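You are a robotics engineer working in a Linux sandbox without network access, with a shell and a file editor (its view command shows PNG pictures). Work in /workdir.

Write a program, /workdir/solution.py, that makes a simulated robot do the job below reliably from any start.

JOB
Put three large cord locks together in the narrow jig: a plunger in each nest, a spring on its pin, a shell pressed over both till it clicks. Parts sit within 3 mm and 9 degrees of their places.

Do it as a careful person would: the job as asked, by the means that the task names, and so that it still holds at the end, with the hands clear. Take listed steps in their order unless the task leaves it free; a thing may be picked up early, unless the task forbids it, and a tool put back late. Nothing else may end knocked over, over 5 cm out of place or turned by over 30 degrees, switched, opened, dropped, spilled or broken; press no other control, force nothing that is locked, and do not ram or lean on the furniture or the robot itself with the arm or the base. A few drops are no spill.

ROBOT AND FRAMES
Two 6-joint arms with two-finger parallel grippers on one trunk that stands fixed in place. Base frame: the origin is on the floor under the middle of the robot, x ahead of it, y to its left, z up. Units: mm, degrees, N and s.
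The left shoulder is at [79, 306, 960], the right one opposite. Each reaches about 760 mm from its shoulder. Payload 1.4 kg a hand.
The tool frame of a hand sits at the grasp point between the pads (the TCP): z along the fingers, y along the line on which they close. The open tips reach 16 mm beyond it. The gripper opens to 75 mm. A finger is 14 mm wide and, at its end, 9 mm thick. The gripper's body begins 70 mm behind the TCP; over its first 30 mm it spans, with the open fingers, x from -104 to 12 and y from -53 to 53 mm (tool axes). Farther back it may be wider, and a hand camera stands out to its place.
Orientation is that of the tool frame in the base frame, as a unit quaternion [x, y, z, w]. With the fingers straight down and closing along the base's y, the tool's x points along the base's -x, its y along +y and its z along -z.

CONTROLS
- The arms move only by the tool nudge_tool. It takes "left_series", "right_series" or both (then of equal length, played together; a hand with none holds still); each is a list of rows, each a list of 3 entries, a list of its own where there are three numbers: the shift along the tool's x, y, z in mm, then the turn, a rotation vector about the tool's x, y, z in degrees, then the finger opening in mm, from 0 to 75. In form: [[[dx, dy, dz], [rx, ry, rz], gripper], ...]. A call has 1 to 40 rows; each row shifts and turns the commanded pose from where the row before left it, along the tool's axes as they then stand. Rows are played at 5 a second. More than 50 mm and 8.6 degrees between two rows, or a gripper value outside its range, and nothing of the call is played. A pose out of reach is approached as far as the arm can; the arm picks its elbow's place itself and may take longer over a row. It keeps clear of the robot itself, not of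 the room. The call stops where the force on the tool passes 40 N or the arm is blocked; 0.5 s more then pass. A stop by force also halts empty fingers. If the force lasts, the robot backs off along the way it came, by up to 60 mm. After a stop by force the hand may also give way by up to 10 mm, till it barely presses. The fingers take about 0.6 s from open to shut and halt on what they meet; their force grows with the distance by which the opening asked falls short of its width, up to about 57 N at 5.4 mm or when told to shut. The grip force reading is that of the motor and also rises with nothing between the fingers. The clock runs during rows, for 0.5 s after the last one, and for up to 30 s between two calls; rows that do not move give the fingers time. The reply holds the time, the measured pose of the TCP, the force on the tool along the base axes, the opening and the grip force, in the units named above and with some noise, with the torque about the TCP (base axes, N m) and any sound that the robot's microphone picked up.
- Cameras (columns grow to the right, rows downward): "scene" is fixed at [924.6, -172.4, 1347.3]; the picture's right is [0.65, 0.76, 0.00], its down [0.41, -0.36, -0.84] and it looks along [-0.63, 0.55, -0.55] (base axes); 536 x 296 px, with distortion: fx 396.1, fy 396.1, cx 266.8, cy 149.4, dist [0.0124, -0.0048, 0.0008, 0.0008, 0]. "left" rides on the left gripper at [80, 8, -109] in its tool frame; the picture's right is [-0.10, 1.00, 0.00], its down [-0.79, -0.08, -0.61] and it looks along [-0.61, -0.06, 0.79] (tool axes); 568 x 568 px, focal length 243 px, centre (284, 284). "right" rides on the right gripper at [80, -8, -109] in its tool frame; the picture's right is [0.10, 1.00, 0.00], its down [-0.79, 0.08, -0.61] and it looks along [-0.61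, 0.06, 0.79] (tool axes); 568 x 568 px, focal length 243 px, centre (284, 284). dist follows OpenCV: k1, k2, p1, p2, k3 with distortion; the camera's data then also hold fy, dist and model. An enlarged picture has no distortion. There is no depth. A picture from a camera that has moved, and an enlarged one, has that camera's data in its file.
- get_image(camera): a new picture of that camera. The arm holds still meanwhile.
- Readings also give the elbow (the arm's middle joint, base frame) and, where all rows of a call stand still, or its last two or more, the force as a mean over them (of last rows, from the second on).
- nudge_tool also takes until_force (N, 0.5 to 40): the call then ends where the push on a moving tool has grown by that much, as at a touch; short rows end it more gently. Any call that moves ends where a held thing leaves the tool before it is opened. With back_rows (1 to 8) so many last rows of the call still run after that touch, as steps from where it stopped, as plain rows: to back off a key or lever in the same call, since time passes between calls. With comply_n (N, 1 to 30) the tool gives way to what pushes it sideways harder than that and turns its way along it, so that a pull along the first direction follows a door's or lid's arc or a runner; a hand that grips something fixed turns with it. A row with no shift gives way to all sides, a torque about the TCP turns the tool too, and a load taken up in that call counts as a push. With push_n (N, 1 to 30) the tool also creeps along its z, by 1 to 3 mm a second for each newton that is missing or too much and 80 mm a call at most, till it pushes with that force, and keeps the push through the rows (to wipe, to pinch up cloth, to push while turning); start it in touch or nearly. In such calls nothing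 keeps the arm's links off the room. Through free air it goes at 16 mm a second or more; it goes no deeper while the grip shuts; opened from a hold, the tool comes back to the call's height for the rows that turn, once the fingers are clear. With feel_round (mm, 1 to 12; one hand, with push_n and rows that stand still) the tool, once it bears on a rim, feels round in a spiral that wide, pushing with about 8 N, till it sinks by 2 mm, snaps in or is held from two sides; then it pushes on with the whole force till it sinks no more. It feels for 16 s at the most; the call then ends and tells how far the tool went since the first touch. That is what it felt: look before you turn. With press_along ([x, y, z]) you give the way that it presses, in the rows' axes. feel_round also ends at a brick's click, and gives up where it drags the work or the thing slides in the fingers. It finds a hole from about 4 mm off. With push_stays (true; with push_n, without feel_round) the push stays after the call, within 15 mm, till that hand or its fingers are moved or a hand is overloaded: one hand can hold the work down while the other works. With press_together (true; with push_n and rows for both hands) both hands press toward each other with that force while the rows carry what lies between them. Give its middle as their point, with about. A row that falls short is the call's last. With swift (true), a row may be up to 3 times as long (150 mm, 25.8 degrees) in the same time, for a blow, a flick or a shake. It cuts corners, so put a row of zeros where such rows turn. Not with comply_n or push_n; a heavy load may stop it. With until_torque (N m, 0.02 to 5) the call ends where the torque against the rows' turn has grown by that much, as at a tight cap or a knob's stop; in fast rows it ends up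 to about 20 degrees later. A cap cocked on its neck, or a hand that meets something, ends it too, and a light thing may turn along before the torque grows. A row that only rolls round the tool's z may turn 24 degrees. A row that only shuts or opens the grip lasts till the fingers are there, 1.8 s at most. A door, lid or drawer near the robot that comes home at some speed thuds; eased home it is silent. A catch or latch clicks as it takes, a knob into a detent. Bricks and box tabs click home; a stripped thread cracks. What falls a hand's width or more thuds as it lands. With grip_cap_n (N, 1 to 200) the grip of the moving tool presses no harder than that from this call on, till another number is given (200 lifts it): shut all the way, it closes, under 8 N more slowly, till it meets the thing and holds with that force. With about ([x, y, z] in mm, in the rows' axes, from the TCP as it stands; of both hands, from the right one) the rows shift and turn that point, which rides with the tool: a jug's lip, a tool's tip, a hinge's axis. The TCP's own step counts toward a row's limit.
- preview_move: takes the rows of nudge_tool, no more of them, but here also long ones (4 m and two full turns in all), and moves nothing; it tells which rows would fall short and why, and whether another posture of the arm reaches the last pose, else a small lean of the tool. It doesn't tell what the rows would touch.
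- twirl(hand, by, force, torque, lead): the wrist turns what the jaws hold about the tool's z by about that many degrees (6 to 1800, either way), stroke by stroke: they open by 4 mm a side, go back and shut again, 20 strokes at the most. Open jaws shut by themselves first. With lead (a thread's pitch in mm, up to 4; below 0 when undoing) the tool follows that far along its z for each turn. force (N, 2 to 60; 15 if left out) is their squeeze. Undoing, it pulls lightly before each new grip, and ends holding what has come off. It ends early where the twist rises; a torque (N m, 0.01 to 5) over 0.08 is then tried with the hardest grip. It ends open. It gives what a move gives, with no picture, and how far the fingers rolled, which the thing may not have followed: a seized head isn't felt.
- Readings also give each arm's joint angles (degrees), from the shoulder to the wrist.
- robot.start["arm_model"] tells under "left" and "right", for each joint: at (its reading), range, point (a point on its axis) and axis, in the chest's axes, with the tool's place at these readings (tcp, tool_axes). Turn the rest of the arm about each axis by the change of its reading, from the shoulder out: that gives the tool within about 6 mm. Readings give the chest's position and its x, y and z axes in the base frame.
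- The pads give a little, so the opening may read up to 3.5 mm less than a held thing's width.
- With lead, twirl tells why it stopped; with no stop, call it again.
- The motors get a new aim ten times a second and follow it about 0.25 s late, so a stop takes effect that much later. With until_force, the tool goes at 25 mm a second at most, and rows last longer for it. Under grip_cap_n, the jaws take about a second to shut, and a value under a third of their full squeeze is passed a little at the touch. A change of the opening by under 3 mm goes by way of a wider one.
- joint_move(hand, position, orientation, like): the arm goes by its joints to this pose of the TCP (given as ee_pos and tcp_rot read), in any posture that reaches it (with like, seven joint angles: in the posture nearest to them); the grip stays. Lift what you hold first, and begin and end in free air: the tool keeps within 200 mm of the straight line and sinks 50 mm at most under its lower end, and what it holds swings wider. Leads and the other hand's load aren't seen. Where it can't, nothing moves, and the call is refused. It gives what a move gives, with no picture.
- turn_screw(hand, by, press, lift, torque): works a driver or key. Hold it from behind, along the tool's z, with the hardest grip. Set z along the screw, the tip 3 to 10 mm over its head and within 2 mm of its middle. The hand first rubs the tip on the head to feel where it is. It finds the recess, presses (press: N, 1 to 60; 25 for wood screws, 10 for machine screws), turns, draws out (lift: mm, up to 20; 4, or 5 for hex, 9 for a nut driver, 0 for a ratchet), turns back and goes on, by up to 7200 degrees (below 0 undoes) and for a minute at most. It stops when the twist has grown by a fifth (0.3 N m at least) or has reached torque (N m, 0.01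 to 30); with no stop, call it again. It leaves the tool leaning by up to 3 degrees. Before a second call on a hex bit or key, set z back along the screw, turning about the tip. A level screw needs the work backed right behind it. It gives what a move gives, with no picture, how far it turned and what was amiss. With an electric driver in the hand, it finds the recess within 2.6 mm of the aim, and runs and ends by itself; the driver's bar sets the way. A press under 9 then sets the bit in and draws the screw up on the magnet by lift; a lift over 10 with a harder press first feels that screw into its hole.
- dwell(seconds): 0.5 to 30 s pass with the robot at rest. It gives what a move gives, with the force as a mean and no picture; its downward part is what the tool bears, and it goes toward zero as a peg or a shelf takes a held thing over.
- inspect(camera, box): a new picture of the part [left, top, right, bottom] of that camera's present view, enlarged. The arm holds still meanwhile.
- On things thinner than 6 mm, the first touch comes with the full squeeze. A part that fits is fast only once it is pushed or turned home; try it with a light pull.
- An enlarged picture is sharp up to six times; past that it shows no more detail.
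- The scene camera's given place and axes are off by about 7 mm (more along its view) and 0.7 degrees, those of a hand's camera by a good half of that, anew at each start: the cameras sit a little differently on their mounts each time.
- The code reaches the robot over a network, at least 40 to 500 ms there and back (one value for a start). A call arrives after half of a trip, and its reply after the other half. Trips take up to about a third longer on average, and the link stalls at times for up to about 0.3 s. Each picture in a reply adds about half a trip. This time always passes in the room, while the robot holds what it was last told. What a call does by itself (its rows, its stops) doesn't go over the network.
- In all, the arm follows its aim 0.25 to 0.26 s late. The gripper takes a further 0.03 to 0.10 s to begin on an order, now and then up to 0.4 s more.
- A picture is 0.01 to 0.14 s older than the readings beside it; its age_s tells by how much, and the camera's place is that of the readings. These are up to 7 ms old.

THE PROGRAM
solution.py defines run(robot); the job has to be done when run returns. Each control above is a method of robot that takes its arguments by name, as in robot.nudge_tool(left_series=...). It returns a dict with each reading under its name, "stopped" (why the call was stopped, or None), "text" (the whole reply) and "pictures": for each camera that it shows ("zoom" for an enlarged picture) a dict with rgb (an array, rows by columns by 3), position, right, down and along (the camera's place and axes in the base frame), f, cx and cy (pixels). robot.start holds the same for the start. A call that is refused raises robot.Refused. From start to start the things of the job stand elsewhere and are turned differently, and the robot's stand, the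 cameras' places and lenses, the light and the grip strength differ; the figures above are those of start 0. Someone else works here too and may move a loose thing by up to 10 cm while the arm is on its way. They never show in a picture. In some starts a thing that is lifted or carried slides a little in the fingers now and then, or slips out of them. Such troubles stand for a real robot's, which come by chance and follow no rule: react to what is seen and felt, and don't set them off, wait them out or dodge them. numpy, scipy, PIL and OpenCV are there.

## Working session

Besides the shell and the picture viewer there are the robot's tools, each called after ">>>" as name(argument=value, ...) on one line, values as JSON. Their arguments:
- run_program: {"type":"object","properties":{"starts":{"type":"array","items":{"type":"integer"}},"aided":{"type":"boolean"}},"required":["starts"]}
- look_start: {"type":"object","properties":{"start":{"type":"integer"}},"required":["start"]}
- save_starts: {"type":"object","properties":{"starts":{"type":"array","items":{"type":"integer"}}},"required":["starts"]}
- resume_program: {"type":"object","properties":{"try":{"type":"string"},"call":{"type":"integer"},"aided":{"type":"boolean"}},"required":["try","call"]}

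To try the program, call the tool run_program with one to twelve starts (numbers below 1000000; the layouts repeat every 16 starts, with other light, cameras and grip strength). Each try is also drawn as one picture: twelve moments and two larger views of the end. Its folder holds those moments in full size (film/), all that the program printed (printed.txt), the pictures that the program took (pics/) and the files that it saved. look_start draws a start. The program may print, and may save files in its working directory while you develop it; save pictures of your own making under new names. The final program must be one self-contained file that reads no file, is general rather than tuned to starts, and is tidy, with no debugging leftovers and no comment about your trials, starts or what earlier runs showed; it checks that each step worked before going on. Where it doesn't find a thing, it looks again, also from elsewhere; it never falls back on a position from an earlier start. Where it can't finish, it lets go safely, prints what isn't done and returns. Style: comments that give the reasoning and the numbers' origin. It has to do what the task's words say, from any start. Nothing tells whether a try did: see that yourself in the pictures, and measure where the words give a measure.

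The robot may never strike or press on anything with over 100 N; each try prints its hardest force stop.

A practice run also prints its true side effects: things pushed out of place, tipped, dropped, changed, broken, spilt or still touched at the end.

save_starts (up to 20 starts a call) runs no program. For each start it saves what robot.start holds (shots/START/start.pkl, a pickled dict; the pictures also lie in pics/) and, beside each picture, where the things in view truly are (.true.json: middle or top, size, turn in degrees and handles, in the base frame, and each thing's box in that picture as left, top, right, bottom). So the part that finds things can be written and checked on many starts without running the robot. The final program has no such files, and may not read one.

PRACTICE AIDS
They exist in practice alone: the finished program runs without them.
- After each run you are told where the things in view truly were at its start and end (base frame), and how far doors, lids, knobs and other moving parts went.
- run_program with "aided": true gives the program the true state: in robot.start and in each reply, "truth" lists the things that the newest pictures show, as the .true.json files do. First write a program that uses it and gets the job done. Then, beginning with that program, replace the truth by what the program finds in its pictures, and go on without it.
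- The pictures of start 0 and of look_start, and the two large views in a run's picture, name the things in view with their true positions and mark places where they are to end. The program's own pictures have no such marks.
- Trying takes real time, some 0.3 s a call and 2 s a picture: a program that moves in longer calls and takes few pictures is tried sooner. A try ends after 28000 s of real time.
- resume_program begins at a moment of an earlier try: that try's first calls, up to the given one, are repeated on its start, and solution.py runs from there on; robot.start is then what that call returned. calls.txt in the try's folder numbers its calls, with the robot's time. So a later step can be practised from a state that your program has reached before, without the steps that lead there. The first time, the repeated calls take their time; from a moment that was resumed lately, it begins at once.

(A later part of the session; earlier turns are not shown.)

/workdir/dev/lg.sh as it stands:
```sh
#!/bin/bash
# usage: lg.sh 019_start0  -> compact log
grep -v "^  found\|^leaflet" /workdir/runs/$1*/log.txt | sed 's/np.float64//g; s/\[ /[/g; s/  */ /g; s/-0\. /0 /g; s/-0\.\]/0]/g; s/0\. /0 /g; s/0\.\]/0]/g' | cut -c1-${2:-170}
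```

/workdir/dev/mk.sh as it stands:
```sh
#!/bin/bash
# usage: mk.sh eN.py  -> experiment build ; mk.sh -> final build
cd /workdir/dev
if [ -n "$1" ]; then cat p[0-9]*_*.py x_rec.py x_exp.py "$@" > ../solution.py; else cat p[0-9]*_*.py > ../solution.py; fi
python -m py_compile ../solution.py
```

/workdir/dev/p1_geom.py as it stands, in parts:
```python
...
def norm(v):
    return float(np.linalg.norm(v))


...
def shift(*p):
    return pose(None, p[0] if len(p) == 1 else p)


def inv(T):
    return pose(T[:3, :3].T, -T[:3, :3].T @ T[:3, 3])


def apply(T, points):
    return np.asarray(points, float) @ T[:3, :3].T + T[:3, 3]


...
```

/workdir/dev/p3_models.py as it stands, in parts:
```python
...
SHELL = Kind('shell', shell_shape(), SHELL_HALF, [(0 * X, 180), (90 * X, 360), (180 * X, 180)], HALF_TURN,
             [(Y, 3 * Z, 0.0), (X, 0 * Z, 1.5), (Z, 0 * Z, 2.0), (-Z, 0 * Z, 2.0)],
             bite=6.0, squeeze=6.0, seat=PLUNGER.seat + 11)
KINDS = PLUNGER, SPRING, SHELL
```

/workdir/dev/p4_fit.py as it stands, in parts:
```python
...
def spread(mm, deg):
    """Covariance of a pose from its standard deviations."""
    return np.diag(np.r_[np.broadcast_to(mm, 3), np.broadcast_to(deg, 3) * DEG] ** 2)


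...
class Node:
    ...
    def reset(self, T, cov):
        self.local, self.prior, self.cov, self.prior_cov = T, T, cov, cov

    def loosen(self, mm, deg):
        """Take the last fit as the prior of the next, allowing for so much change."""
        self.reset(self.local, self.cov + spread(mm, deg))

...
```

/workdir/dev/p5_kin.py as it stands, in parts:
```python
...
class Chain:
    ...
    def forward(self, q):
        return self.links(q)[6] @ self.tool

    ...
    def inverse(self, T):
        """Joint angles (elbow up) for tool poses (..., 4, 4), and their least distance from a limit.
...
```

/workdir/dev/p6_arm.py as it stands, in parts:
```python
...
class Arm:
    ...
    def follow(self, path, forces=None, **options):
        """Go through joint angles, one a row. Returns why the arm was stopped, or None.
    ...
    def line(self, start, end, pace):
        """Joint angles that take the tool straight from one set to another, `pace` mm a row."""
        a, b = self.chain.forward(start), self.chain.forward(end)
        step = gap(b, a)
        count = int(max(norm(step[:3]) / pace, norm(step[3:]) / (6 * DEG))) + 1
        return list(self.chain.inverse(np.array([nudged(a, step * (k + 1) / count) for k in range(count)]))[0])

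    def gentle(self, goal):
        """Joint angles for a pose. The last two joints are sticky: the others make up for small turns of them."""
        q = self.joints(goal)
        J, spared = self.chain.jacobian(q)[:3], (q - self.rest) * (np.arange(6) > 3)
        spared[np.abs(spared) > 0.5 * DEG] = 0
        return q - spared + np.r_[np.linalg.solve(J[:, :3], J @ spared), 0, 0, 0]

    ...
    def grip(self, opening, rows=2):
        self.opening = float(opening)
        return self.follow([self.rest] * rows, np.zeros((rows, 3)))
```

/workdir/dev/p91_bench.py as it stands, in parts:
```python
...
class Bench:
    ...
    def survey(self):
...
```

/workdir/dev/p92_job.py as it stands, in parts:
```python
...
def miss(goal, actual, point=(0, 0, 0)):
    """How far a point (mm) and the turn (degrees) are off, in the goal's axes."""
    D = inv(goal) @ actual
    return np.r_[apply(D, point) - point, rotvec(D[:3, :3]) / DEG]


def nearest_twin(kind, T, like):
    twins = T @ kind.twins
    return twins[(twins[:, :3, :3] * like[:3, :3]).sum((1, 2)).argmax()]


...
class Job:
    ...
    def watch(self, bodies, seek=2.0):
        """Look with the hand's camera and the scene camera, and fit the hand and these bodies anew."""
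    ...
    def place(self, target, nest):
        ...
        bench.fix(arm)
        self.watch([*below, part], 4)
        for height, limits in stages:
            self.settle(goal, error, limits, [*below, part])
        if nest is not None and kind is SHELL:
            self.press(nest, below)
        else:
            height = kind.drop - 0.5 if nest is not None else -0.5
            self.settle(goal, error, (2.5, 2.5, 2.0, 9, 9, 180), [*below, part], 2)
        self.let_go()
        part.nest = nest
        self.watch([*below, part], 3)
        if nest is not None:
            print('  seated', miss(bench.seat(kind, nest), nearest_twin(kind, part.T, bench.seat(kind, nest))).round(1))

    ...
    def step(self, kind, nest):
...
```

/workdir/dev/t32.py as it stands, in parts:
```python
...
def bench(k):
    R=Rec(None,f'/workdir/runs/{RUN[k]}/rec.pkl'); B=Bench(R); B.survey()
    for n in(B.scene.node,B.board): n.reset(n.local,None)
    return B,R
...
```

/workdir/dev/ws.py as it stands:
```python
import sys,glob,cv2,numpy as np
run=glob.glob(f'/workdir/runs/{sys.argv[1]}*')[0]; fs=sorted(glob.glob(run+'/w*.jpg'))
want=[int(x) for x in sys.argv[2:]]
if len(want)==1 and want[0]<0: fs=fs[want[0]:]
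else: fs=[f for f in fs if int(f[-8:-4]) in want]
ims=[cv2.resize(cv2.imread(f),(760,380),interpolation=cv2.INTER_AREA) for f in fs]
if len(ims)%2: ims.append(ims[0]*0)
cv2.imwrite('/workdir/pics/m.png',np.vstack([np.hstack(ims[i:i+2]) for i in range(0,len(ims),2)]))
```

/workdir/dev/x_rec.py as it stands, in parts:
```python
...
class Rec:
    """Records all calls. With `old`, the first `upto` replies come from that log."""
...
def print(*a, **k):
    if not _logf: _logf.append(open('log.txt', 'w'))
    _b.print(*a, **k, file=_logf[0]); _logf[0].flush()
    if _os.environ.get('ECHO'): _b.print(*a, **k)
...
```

View /workdir/pics/m.png

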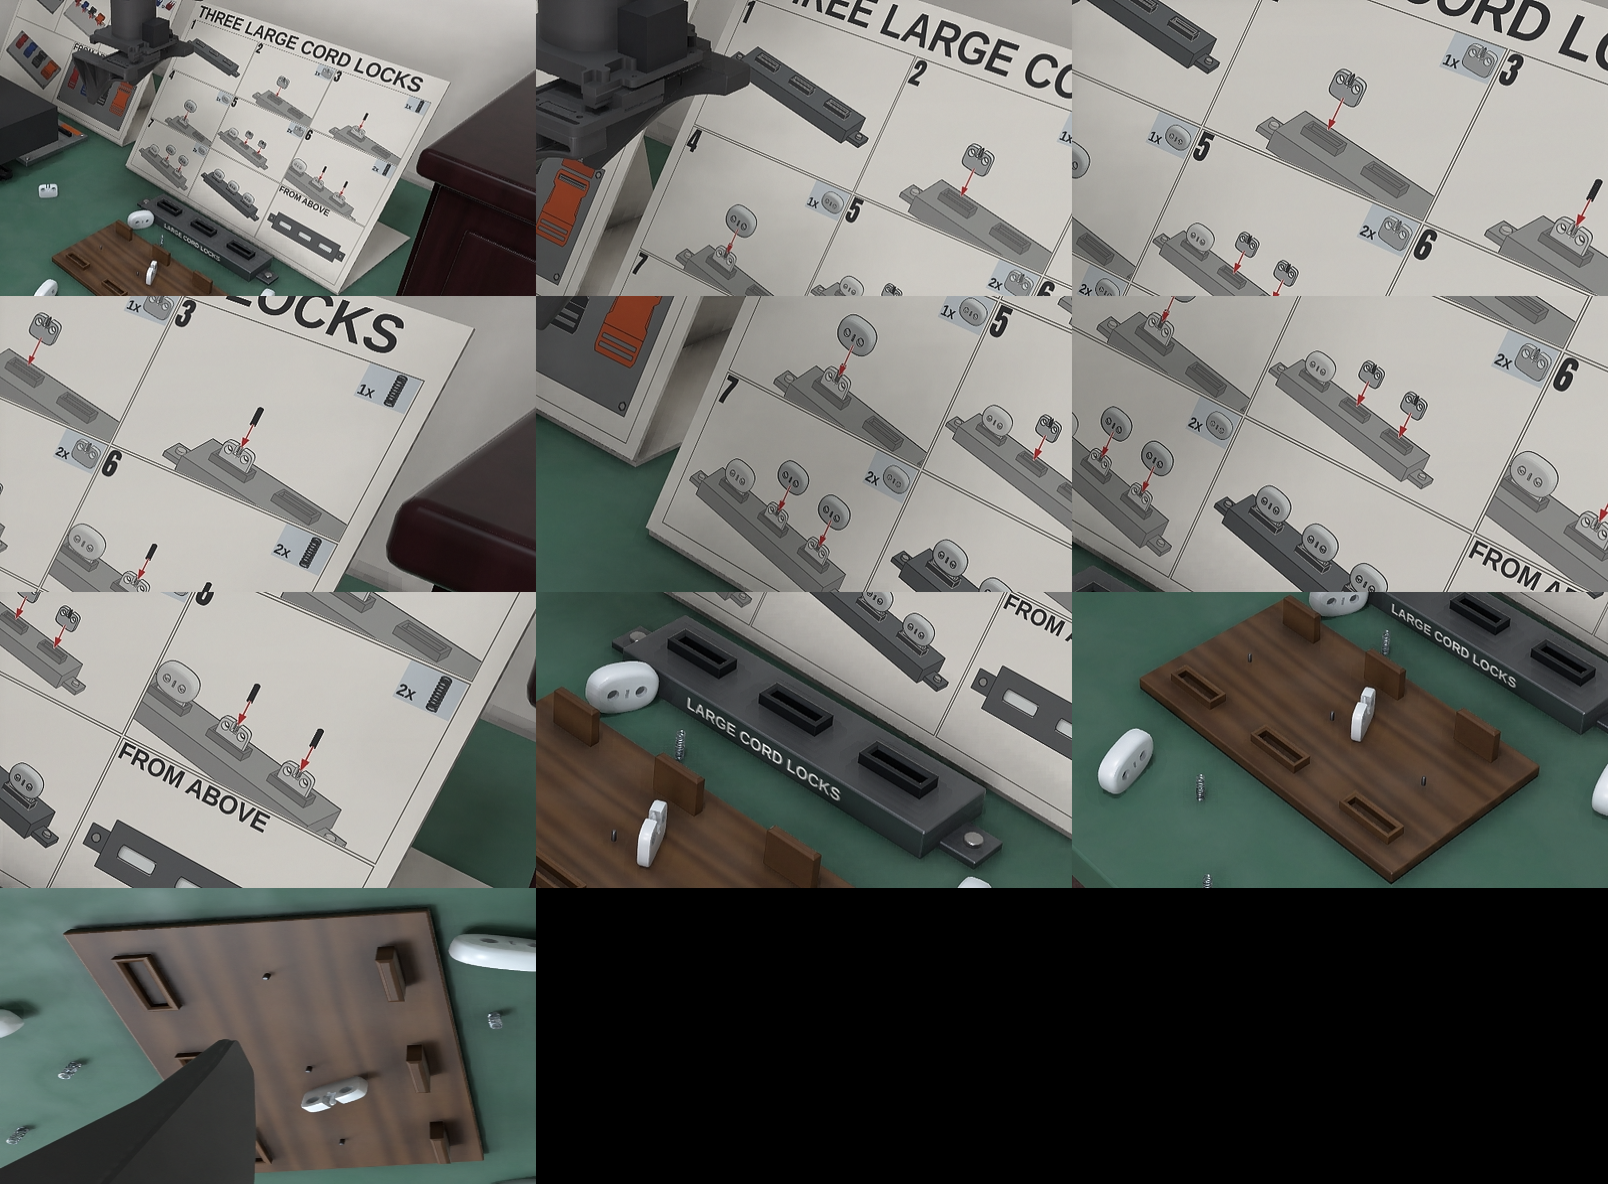

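```bash
cd /workdir; python -c "
import cv2,glob,numpy as np,pickle
a=cv2.imread('runs/002_start0/pics/006_zoom.png')[170:294,130:360]
b=cv2.imread('runs/002_start0/pics/007_zoom.png')[60:184,0:230]
c=cv2.imread('runs/002_start0/pics/005_zoom.png')[0:124,240:470]
up=lambda i: cv2.resize(i,None,fx=3.4,fy=3.4,interpolation=cv2.INTER_CUBIC)
f=open('runs/019_start0/rec.pkl','rb'); st=pickle.load(f); L=[]
try:
  while 1: L.append(pickle.load(f))
except EOFError: pass
d=L[175][2]['pictures']['zoom']['rgb'][...,::-1][86:210,153:383]
cv2.imwrite('pics/m.png',np.vstack([np.hstack([up(a),up(b)]),np.hstack([up(c),up(d)])]))
for i in range(148,176):
  n,k,r=L[i]
  if n=='nudge_tool': print(i+1, r['text'][:420].replace('\n',' | ')); 
" | tail -8
```

```text
157 time: 239.5 | left_ee_pos: [391.4, 463.7, 787.2] | left_tcp_rot: [0.003, 0.969, -0.011, 0.246] | left_ft_force: [-4.0, -1.1, 17.1] | left_ft_torque: [0.05, 0.19, -0.06] | left_width: 11.5 | left_grip_force: 45.0 | left_joint angles: [-29.9, 24.0, 0.0, 125.1, 6.3, 75.0, -27.0] | left_elbow: [168.8, 363.9, 1201.3] | right_ee_pos: [216.5, -114.6, 1058.7] | right_tcp_rot: [-0.424, 0.891, 0.071, 0.149] | right_ft_force: [0.2, 0.0, -0.3] | right_
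160 time: 243.0 | left_ee_pos: [391.5, 463.2, 786.2] | left_tcp_rot: [0.001, 0.969, -0.015, 0.247] | left_ft_force: [-9.3, -3.3, 27.2] | left_ft_torque: [0.08, 0.18, -0.03] | left_width: 11.5 | left_grip_force: 45.5 | left_joint angles: [-30.1, 24.3, 0.0, 125.1, 6.2, 74.6, -26.9] | left_elbow: [171.6, 365.8, 1201.1] | right_ee_pos: [216.5, -114.6, 1058.7] | right_tcp_rot: [-0.424, 0.891, 0.071, 0.149] | right_ft_force: [-0.4, -0.4, -0.2] | righ
163 time: 246.0 | left_ee_pos: [390.9, 462.9, 784.3] | left_tcp_rot: [0.001, 0.969, -0.016, 0.245] | left_ft_force: [-7.9, -2.7, 29.7] | left_ft_torque: [0.05, 0.23, -0.09] | left_width: 11.5 | left_grip_force: 45.8 | left_joint angles: [-30.1, 24.6, 0.0, 125.1, 6.1, 74.6, -26.9] | left_elbow: [173.0, 366.7, 1199.2] | right_ee_pos: [216.5, -114.6, 1058.7] | right_tcp_rot: [-0.424, 0.891, 0.071, 0.149] | right_ft_force: [1.0, 0.1, 0.2] | right_f
166 time: 249.4 | left_ee_pos: [390.2, 462.2, 782.3] | left_tcp_rot: [0.0, 0.97, -0.017, 0.244] | left_ft_force: [-12.4, -3.5, 32.5] | left_ft_torque: [0.11, 0.18, -0.11] | left_width: 11.5 | left_grip_force: 45.4 | left_joint angles: [-30.1, 25.0, 0.0, 125.0, 6.1, 74.5, -26.8] | left_elbow: [172.7, 366.3, 1198.3] | right_ee_pos: [216.5, -114.6, 1058.7] | right_tcp_rot: [-0.424, 0.891, 0.071, 0.149] | right_ft_force: [-0.1, -0.1, -0.2] | right_
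169 time: 252.9 | left_ee_pos: [390.5, 462.5, 781.7] | left_tcp_rot: [-0.001, 0.969, -0.019, 0.245] | left_ft_force: [-11.8, -3.9, 38.0] | left_ft_torque: [0.08, 0.13, -0.06] | left_width: 11.5 | left_grip_force: 45.6 | left_joint angles: [-30.2, 25.1, 0.0, 125.1, 5.8, 74.4, -26.8] | left_elbow: [172.7, 366.3, 1198.3] | right_ee_pos: [216.6, -114.6, 1058.7] | right_tcp_rot: [-0.424, 0.891, 0.071, 0.149] | right_ft_force: [-0.5, 0.5, -0.7] | rig
172 time: 256.6 | left_ee_pos: [392.3, 463.8, 787.8] | left_tcp_rot: [-0.002, 0.969, -0.018, 0.248] | left_ft_force: [-6.6, -2.7, 10.3] | left_ft_torque: [0.13, -0.03, -0.01] | left_width: 11.5 | left_grip_force: 45.2 | left_joint angles: [-30.3, 24.2, 0.0, 124.6, 6.8, 74.1, -26.7] | left_elbow: [170.0, 366.5, 1201.1] | right_ee_pos: [216.6, -114.6, 1058.7] | right_tcp_rot: [-0.424, 0.891, 0.071, 0.149] | right_ft_force: [-0.4, 1.0, 0.2] | righ
173 time: 259.0 | left_ee_pos: [392.4, 464.0, 788.9] | left_tcp_rot: [-0.002, 0.969, -0.018, 0.248] | left_ft_force: [-0.4, -1.2, 0.7] | left_mean force: [-0.59, -0.06, 0.44] | left_ft_torque: [0.03, -0.01, -0.01] | left_width: 21.4 | left_grip_force: 0.0 | left_joint angles: [-30.3, 24.1, 0.0, 124.5, 7.0, 74.2, -26.7] | left_elbow: [171.4, 361.2, 1199.1] | right_ee_pos: [216.6, -114.6, 1058.7] | right_tcp_rot: [-0.424, 0.891, 0.071, 0.149] | r
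174 time: 262.1 | left_ee_pos: [393.3, 463.4, 824.1] | left_tcp_rot: [-0.001, 0.968, -0.018, 0.249] | left_ft_force: [0.4, -0.5, -4.1] | left_ft_torque: [0.02, -0.05, -0.04] | left_width: 21.4 | left_grip_force: 0.0 | left_joint angles: [-30.2, 18.8, 0.0, 122.0, 14.6, 74.2, -26.6] | left_elbow: [148.9, 351.5, 1211.0] | right_ee_pos: [216.6, -114.6, 1058.7] | right_tcp_rot: [-0.424, 0.891, 0.071, 0.149] | right_ft_force: [0.3, 0.7, -0.3] | right
```

View /workdir/pics/m.png

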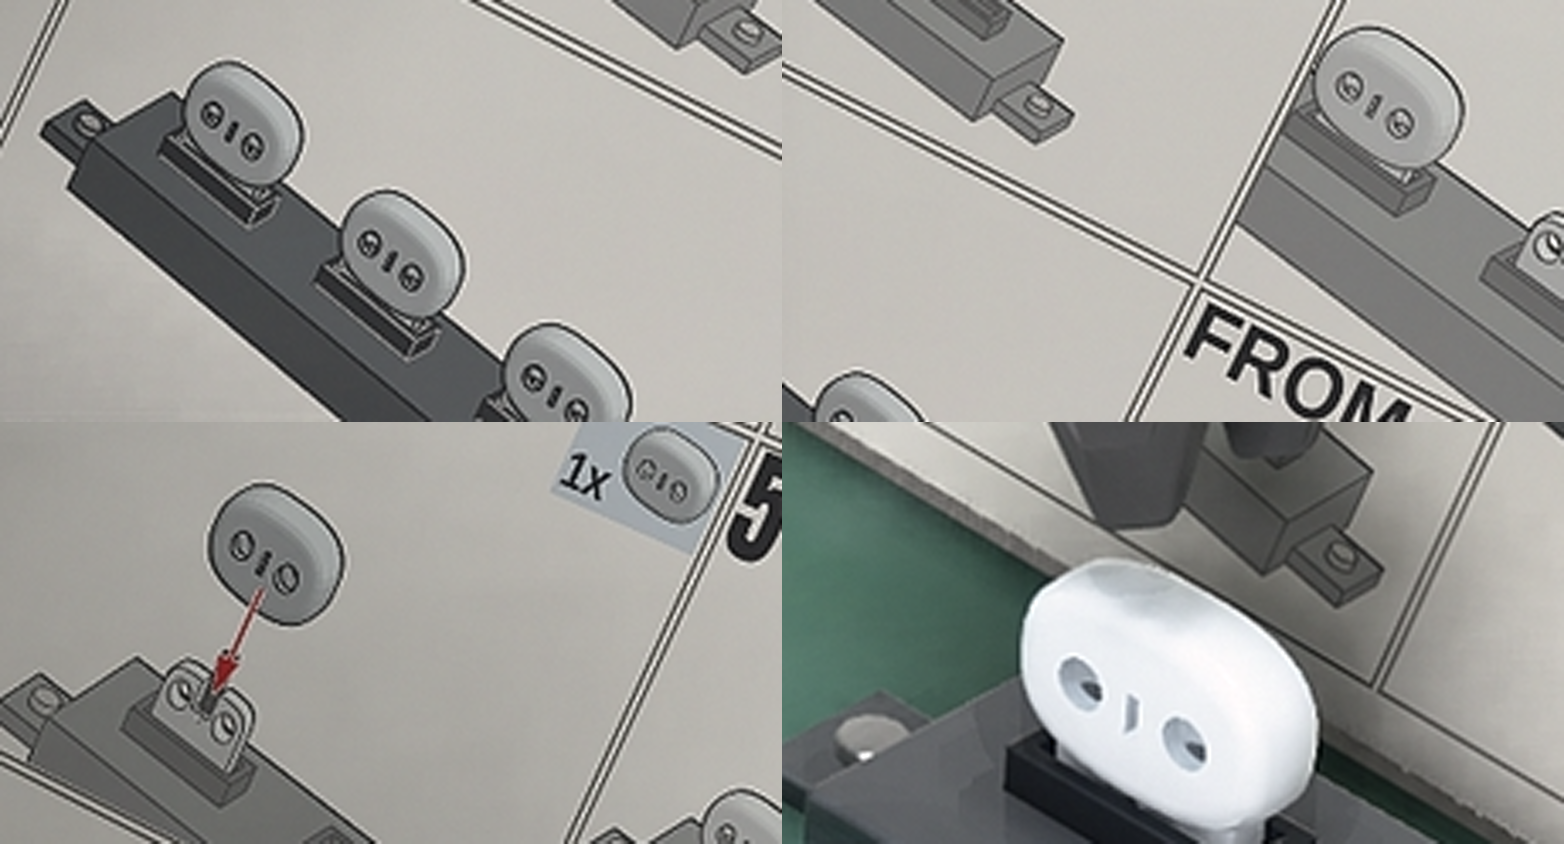

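```bash
cd /workdir; python -c "
import cv2,glob,numpy as np,pickle
f=open('runs/019_start0/rec.pkl','rb'); st=pickle.load(f); L=[]
try:
  while 1: L.append(pickle.load(f))
except EOFError: pass
print([(i+1,k.get('camera')) for i,(n,k,r) in enumerate(L) if n=='inspect' and k.get('camera')=='left'])
print(L[168][2].keys()); print(L[168][2]['text'])
ims=[]
for c in (29,32,43,60,63,66,101,175):
  r=L[c-1][2]
  if 'pictures' not in r or 'zoom' not in r['pictures']: continue
  im=r['pictures']['zoom']['rgb'][...,::-1]
  if im.shape[0]<500: continue
  im=cv2.resize(im[134:434,134:434],(400,400),interpolation=cv2.INTER_CUBIC).copy(); cv2.putText(im,str(c),(4,20),0,.7,(255,0,255),2); ims.append(im)
while len(ims)%4: ims.append(ims[0]*0)
cv2.imwrite('pics/m.png',np.vstack([np.hstack(ims[i:i+4]) for i in range(0,len(ims),4)]))
"
```

```text
[(2, 'left'), (29, 'left'), (32, 'left'), (35, 'left'), (39, 'left'), (43, 'left'), (46, 'left'), (49, 'left'), (52, 'left'), (56, 'left'), (60, 'left'), (63, 'left'), (66, 'left'), (69, 'left'), (73, 'left'), (77, 'left'), (80, 'left'), (83, 'left'), (86, 'left'), (90, 'left'), (94, 'left'), (98, 'left'), (101, 'left'), (104, 'left'), (107, 'left'), (111, 'left'), (115, 'left'), (118, 'left'), (121, 'left'), (124, 'left'), (127, 'left'), (131, 'left'), (134, 'left'), (137, 'left'), (140, 'left'), (143, 'left'), (146, 'left'), (149, 'left'), (152, 'left'), (155, 'left'), (158, 'left'), (161, 'left'), (164, 'left'), (167, 'left'), (170, 'left'), (175, 'left')]
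dict_keys(['stopped', 'text', 'time', 'left_ee_pos', 'left_tcp_rot', 'left_ft_force', 'left_ft_torque', 'left_width', 'left_grip_force', 'left_joint angles', 'left_elbow', 'right_ee_pos', 'right_tcp_rot', 'right_ft_force', 'right_ft_torque', 'right_width', 'right_grip_force', 'right_joint angles', 'right_elbow', "left joints allow a turn about the tool's z of", 'chest position', 'chest axes', 'pictures'])
time: 252.9
left_ee_pos: [390.5, 462.5, 781.7]
left_tcp_rot: [-0.001, 0.969, -0.019, 0.245]
left_ft_force: [-11.8, -3.9, 38.0]
left_ft_torque: [0.08, 0.13, -0.06]
left_width: 11.5
left_grip_force: 45.6
left_joint angles: [-30.2, 25.1, 0.0, 125.1, 5.8, 74.4, -26.8]
left_elbow: [172.7, 366.3, 1198.3]
right_ee_pos: [216.6, -114.6, 1058.7]
right_tcp_rot: [-0.424, 0.891, 0.071, 0.149]
right_ft_force: [-0.5, 0.5, -0.7]
right_ft_torque: [0.0, 0.03, 0.01]
right_width: 14.3
right_grip_force: 0.1
right_joint angles: [49.8, -11.5, 0.0, 96.4, 76.1, 89.6, -1.0]
right_elbow: [37.6, -324.4, 1217.3]
left joints allow a turn about the tool's z of: [90.0, -150.0]
chest position: [-0.9, -0.6, 960.0]
chest axes: [[1.0, 0.0, 0.0008], [0.0, 1.0, 0.0006], [-0.0008, -0.0006, 1.0]]
```

View /workdir/pics/m.png

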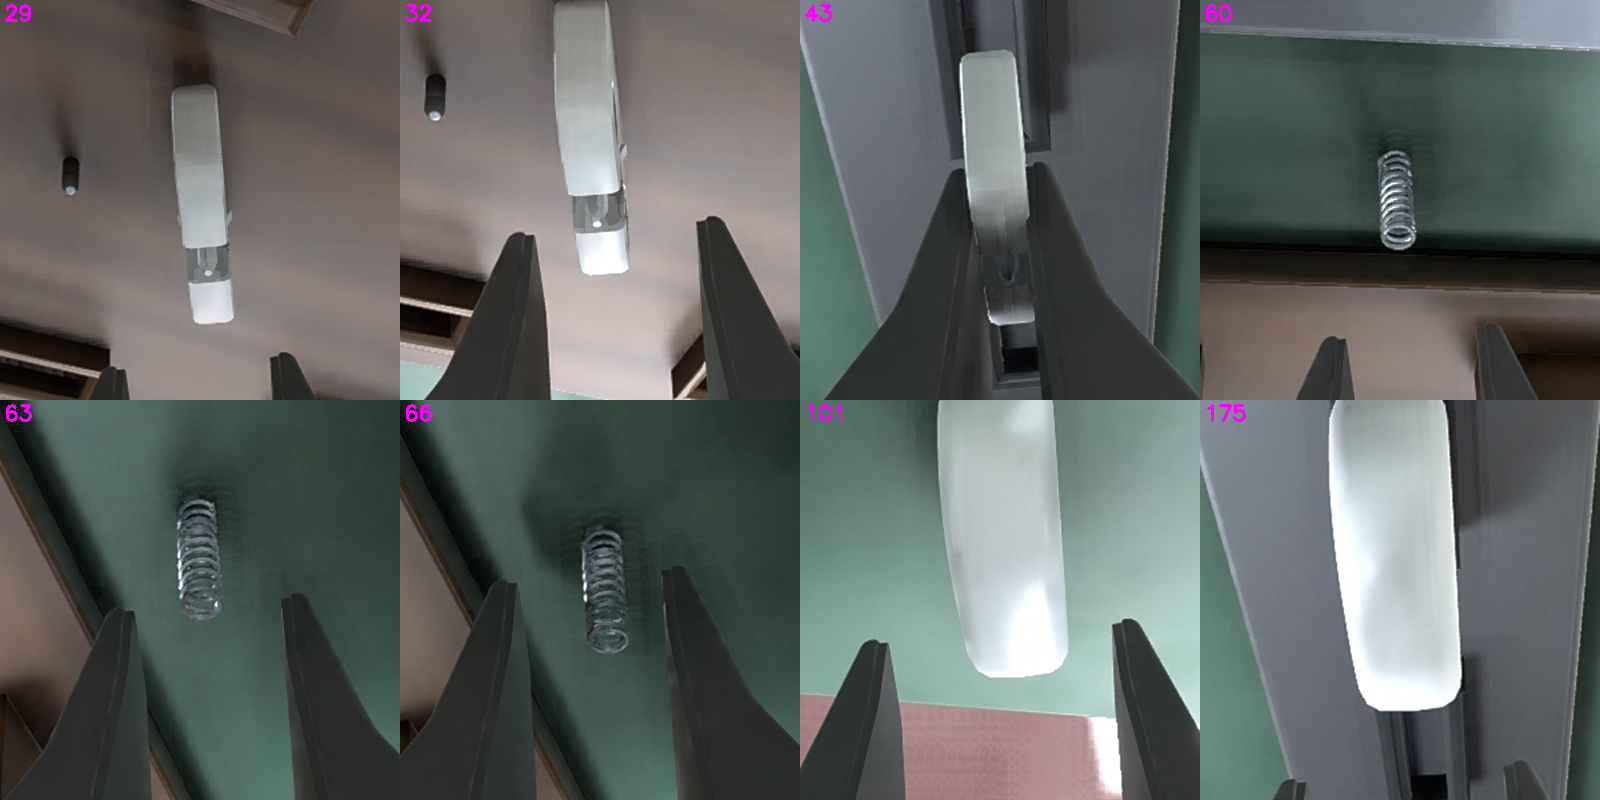

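```bash
cd /workdir; python -c "
import cv2,numpy as np
a=cv2.imread('runs/002_start0/pics/006_zoom.png')[180:290,160:290]
b=cv2.imread('runs/002_start0/pics/007_zoom.png')[60:170,110:240]
out=[]
for im,(x0,y0) in ((a,(160,180)),(b,(110,60))):
  im=cv2.resize(im,None,fx=7,fy=7,interpolation=cv2.INTER_LANCZOS4)
  im=(255*(im/255.)**.7).astype(np.uint8)
  for x in range(0,910,70): cv2.line(im,(x,0),(x,8),(255,0,255),1); cv2.putText(im,str(x),(x,20),0,.35,(255,0,255),1)
  for y in range(0,770,70): cv2.line(im,(0,y),(8,y),(255,0,255),1); cv2.putText(im,str(y),(10,y),0,.35,(255,0,255),1)
  out.append(im)
cv2.imwrite('pics/m.png',np.hstack(out))
"
```

```text
(no output)
```

View /workdir/pics/m.png

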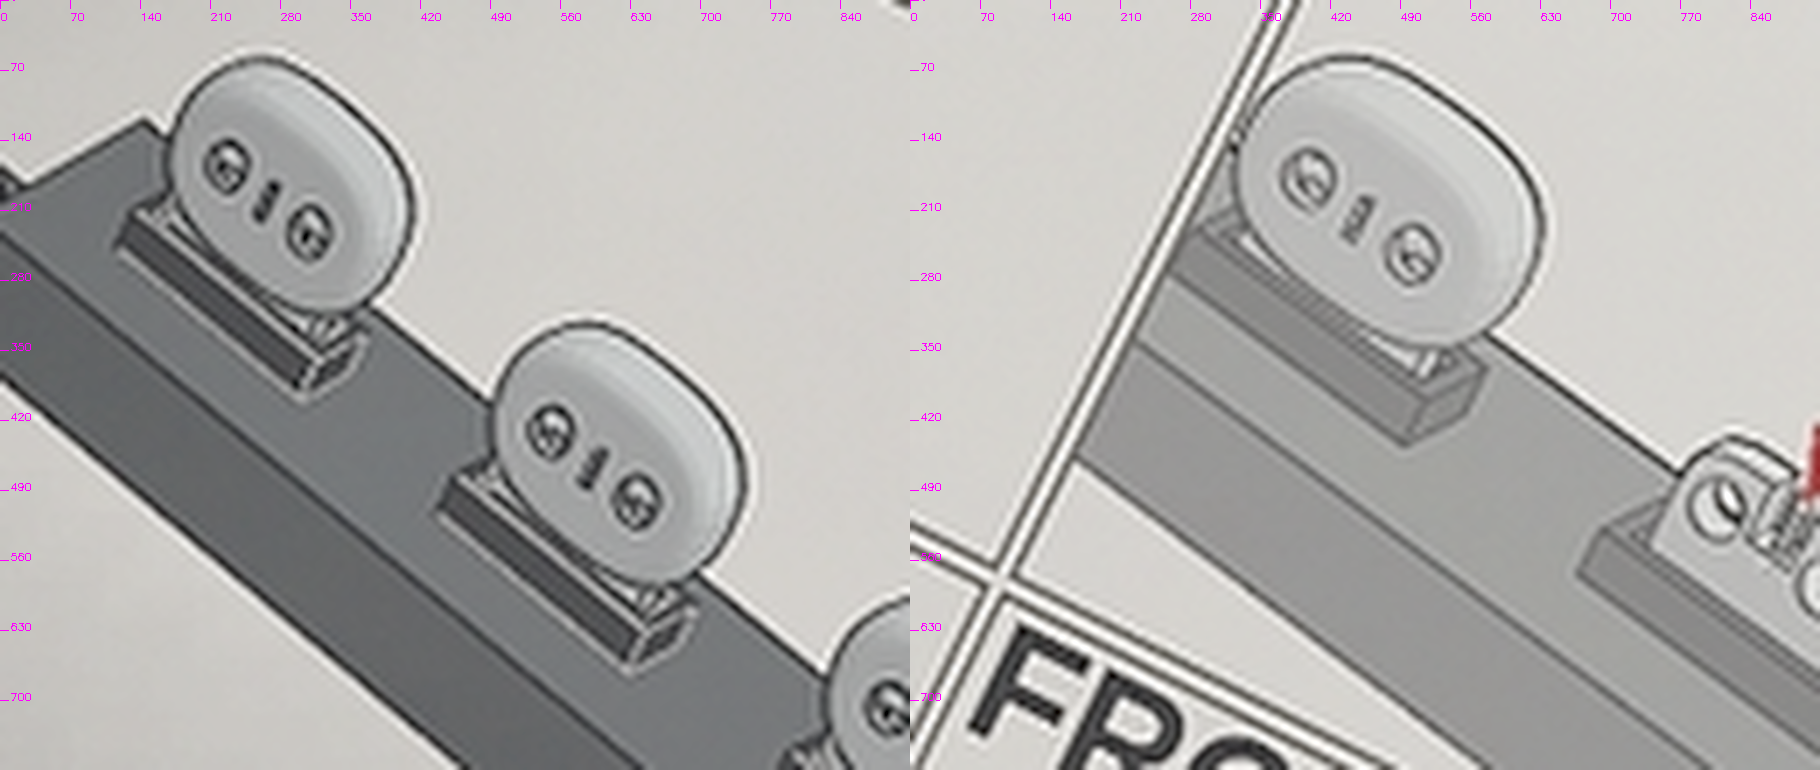

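```bash
cd /workdir/dev; ./lg.sh 019_start1 200 | tail -14; python ws.py 019_start1 -4
```

```text
 miss [-1.3 0.5 1.6 0 -0.3 0.2] was 2.8 F [-2.0, 2.6, 1.5]
 grip 5.9 24.5
 watch 44 - 0.98 0.92 1.00 0.84 | tool [0.4 0.6 -0.3] [0 0 0] | plunger [0.2 0 -0.4] [-0.3 0.1 -0.3]
 fix left 0.93 [1.8 3.1 -1.1] [-0.1 0.4 0.2]
 watch 48 0.94 0.92 0.96 1.00 0.92 | tool [0.5 0.2 -0.9] [-0.2 0.3 0 ] | plunger [-0.1 0 0.3] [0 -0.2 0 ]
 watch 51 0.94 0.89 0.91 1.00 0.95 | tool [-0.4 0.2 -0.1] [0 0.1 0 ] | plunger [-0.2 0 0.2] [0 0 0]
 miss [1.3 -0.9 -1.8 -0.5 -0.3 -0.1] was 13.1 F [-2.5, 0.5, 2.5]
 watch 54 0.95 0.89 0.92 1.00 0.95 | tool [0 0.4 -0.3] [0 0 0] | plunger [-0.1 0 0.1] [0 -0.1 0 ]
 miss [-0.6 -0.3 -0.5 -0.1 0 0.1] was 2.2 F [-3.9, 1.1, 2.4]
 watch 57 0.94 0.88 0.85 1.00 0.94 | tool [0.1 -0.4 1.1] [0 0 0] | plunger [0 0 -0.1] [0 -0.2 0 ]
 miss [1.2 0 3.7 0 -0.2 0.1] was 10.0 F [-0.9, 1.1, 10.0]
 watch 60 0.93 0.87 0.91 1.00 0.93 | tool [-0.1 0.4 0.3] [0 0 0] | plunger [0 0 -0.1] [0 0.1 0 ]
 miss [0.8 0.2 3. 0 0.1 0.1] was 3.8 F [-11.0, 3.6, 12.2]
END Mishap('the hand did not settle')
```

View /workdir/pics/m.png

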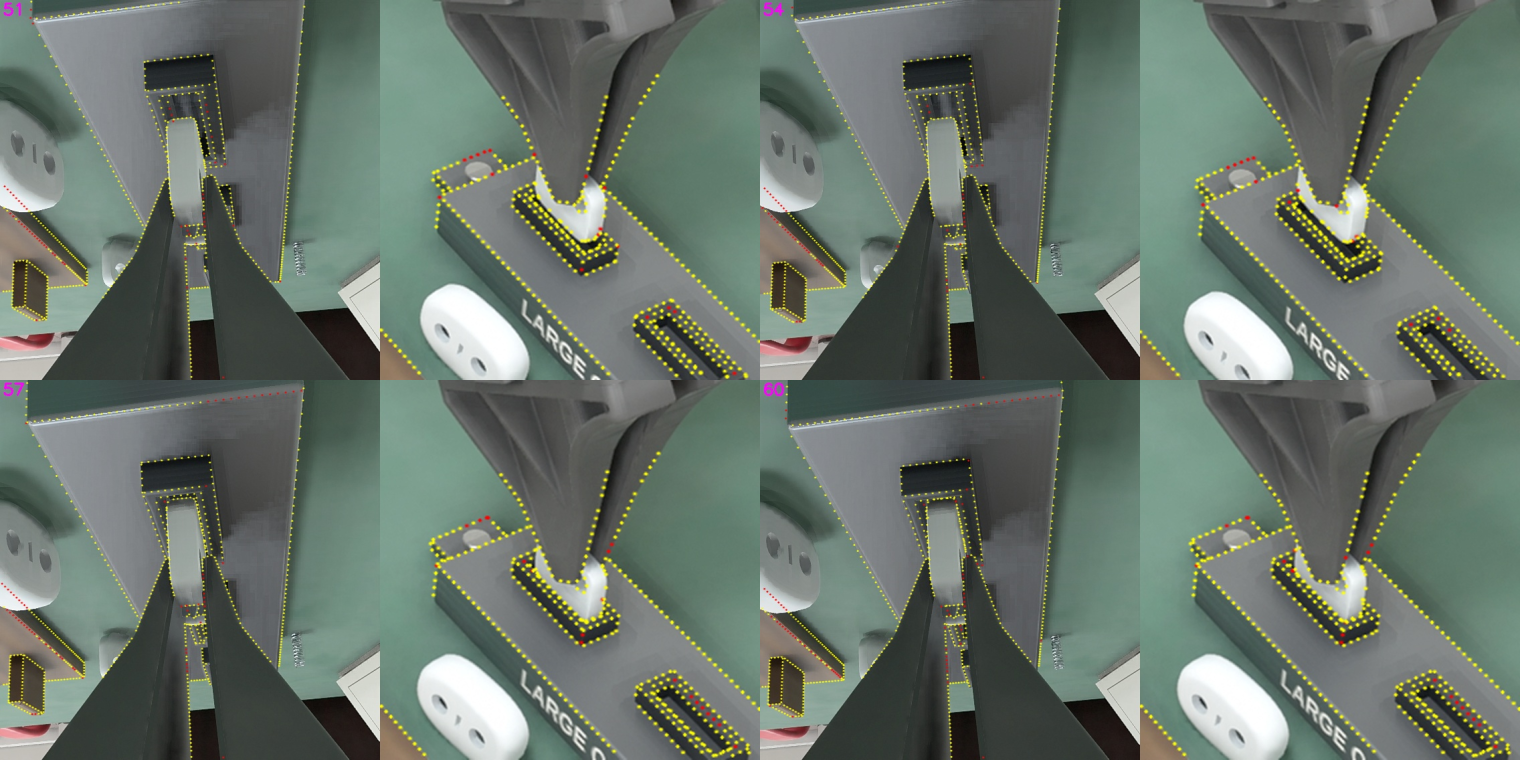

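```bash
cd /workdir/dev
sed -i 's/self.settle(goal, error, (2.5, 2.5, 2.0, 9, 9, 180), \[\*below, part\], 2)/self.settle(goal, error, (2.5, 2.5, 5.0, 9, 9, 180), [*below, part], 2)/' p92_job.py
cat > e12.py <<'EOF'
def tr(job):
    r=job.bench.scene.robot.last[2]; J=job.bench.jig.T
    for t in r.get('truth',[]) if not isinstance(r.get('truth'),dict) else r['truth'].get('things',[]):
        if 'centre' in t and np.linalg.norm(np.array(t['centre'])[:2]-apply(J,[-68.5,0,0])[:2])<25: print('      truth',{k:v for k,v in t.items() if k!='box'})
def press(self,nest,below):
    arm=self.arm; R=self.bench.scene.robot; sh=self.held; pl=below[0]
    def rep(tag):
        self.watch([self.held or sh]); tr(self)
        print('  ',tag,R.n,miss(pl.T,nearest_twin(SHELL,sh.T,pl.T)).round(1),arm.reply[arm.hand+'_ft_force'],arm.reply.get(arm.hand+'_mean force'),[l for l in arm.heard.split('\n') if not l.startswith(('left','right','time','chest'))])
    def dz(d,pace=1.3):
        q=arm.chain.inverse(shift(0,0,d)@arm.chain.forward(arm.rest))[0]
        return arm.follow(arm.line(arm.rest,q,pace)+[q]*2,np.zeros((90,3)))
    def to(h):
        arm.follow(arm.line(arm.rest,arm.gentle(shift(0,0,h-miss(pl.T,sh.T)[2])@arm.tool.T),1.5))
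    arm.grip(0,3)
    to(14); rep('at14')
    # release unpressed
    arm.grip(arm.width+6,3); local=sh.local; T=sh.T; sh.parent=None; self.held=None; sh.reset(T,spread([.5,.5,3],2)); rep('released'); sh.loosen([.1,.1,1],1); rep('released2')
    arm.grip(0,4); T=sh.T; sh.parent=arm.tool; self.held=sh; sh.reset(inv(arm.tool.T)@T,spread(1,2)); rep('regripped')
    dz(5); rep('pull0'); dz(-5); rep('back')
    for depth in (3,6,10,16):
        dz(-depth,2); rep(f'press {depth}')
        dz(depth+5,2); rep(f'pull {depth}')
        dz(-5); rep('back')
Job.press=press
def run(robot,old=None):
    R=Rec(robot,old); job=Job(R)
    try:
        job.bench.survey()
        for kind in KINDS: job.step(kind,0)
        tr(job)
    except (Mishap,Unfinished) as e: print('END',repr(e))
    except Exception: print(_tb.format_exc())
EOF
./mk.sh e12.py; python - <<'EOF'
import pickle
f=open('/workdir/runs/012_start0/rec.pkl','rb'); st=pickle.load(f); n,k,r=pickle.load(f)
print(type(st['truth']), str(st['truth'])[:300])
EOF
```

```text
<class 'list'> [{'name': 'large lock plunger', 'centre': [222.0, 362.0, 752.0], 'size': [31.0, 6.0, 24.0], 'yaw': -124.0, 'tilt': 0, 'foot_top_z': [740.0, 764.0]}, {'name': 'large lock plunger', 'centre': [480.0, 336.0, 761.0], 'size': [31.0, 6.0, 24.0], 'yaw': -63.0, 'tilt': 0, 'foot_top_z': [749.0, 773.0]}, {'na
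```

>>> run_program(starts=[0,13], aided=true)

```text
start 0: the program ran to its end; ended at 307 s after 200 calls; force stops 0; side effects: none; picture: runs/020_start0/film.png
truly, at the start (base frame, mm): large lock plunger middle [222.0, 362.0, 752.0], turned -124.0 degrees; large lock plunger middle [480.0, 336.0, 761.0], turned -63.0 degrees; large lock plunger middle [681.0, 369.0, 752.0], turned 119.0 degrees; large lock shell middle [612.0, 408.0, 754.0], turned -77.0 degrees; large lock shell middle [380.0, 417.0, 754.0], turned 70.0 degrees; large lock shell middle [412.0, 207.0, 754.0], turned 105.0 degrees; lock parts board middle [462.0, 328.0, 756.0], turned 0.0 degrees; leaflet middle [455.0, 608.0, 873.0], turned -2.0 degrees; buckle socket half middle [113.0, 328.0, 746.0], turned 2.0 degrees; buckle prong half middle [115.0, 234.0, 746.0], turned -8.0 degrees
truly, at the end (base frame, mm): large lock plunger middle [222.0, 362.0, 752.0], turned -124.0 degrees; large lock spring middle [513.0, 182.0, 748.0], turned -180.0 degrees; large lock plunger middle [394.0, 465.0, 770.0], turned 0.0 degrees; large lock spring middle [453.0, 229.0, 748.0], turned 167.0 degrees; large lock plunger middle [681.0, 369.0, 752.0], turned 119.0 degrees; large lock spring middle [394.0, 465.0, 781.0], turned 139.0 degrees; large lock shell middle [612.0, 408.0, 754.0], turned -77.0 degrees; large lock shell middle [380.0, 417.0, 754.0], turned 70.0 degrees; large lock shell middle [394.0, 465.0, 779.0], turned -179.0 degrees; leaflet middle [455.0, 608.0, 873.0], turned -2.0 degrees; lock parts board middle [462.0, 328.0, 756.0], turned 0.0 degrees; buckle socket half middle [113.0, 328.0, 746.0], turned 2.0 degrees; buckle prong half middle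 [115.0, 234.0, 746.0], turned -8.0 degrees

start 13: the program ran to its end; ended at 334 s after 189 calls; force stops 1, the hardest at 46 N; side effects: none; picture: runs/020_start13/film.png
truly, at the start (base frame, mm): large lock plunger middle [256.0, 384.0, 752.0], turned -11.0 degrees; large lock plunger middle [439.0, 129.0, 752.0], turned 21.0 degrees; large lock plunger middle [232.0, 302.0, 752.0], turned -76.0 degrees; large lock shell middle [300.0, 247.0, 754.0], turned 35.0 degrees; large lock shell middle [565.0, 184.0, 754.0], turned -123.0 degrees; large lock shell middle [629.0, 218.0, 754.0], turned 30.0 degrees; buckle socket half middle [113.0, 278.0, 746.0], turned 2.0 degrees; buckle prong half middle [115.0, 184.0, 746.0], turned -8.0 degrees; lock parts board middle [462.0, 278.0, 756.0], turned 0.0 degrees; leaflet middle [451.0, 646.0, 873.0], turned -6.0 degrees; leaflet middle [-25.0, 609.0, 873.0], turned 0.0 degrees
truly, at the end (base frame, mm): large lock plunger middle [256.0, 384.0, 752.0], turned -11.0 degrees; large lock spring middle [375.0, 477.0, 743.0], turned -172.0 degrees; large lock plunger middle [410.0, 484.0, 746.0], turned -5.0 degrees; large lock spring middle [539.0, 260.0, 757.0], turned -136.0 degrees; large lock plunger middle [232.0, 302.0, 752.0], turned -76.0 degrees; large lock spring middle [444.0, 386.0, 748.0], turned -122.0 degrees; large lock shell middle [300.0, 247.0, 754.0], turned 35.0 degrees; large lock shell middle [565.0, 184.0, 754.0], turned -123.0 degrees; large lock shell middle [409.0, 475.0, 746.0], turned -5.0 degrees; lock parts board middle [462.0, 278.0, 756.0], turned 0.0 degrees; leaflet middle [451.0, 646.0, 873.0], turned -6.0 degrees; buckle socket half middle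 [113.0, 278.0, 746.0], turned 2.0 degrees; buckle prong half middle [115.0, 184.0, 746.0], turned -8.0 degrees; leaflet middle [-25.0, 609.0, 873.0], turned 0.0 degrees
truly, parts that move: first sideboard drawer slides from 0 (shut) to 300 (open) mm: 0 at the start, 0 to 0 on the way, 0 at the end; first sideboard door turns from 0 (shut) to 88 (open) degrees: 0 at the start, 0 to 0 on the way, 0 at the end
```

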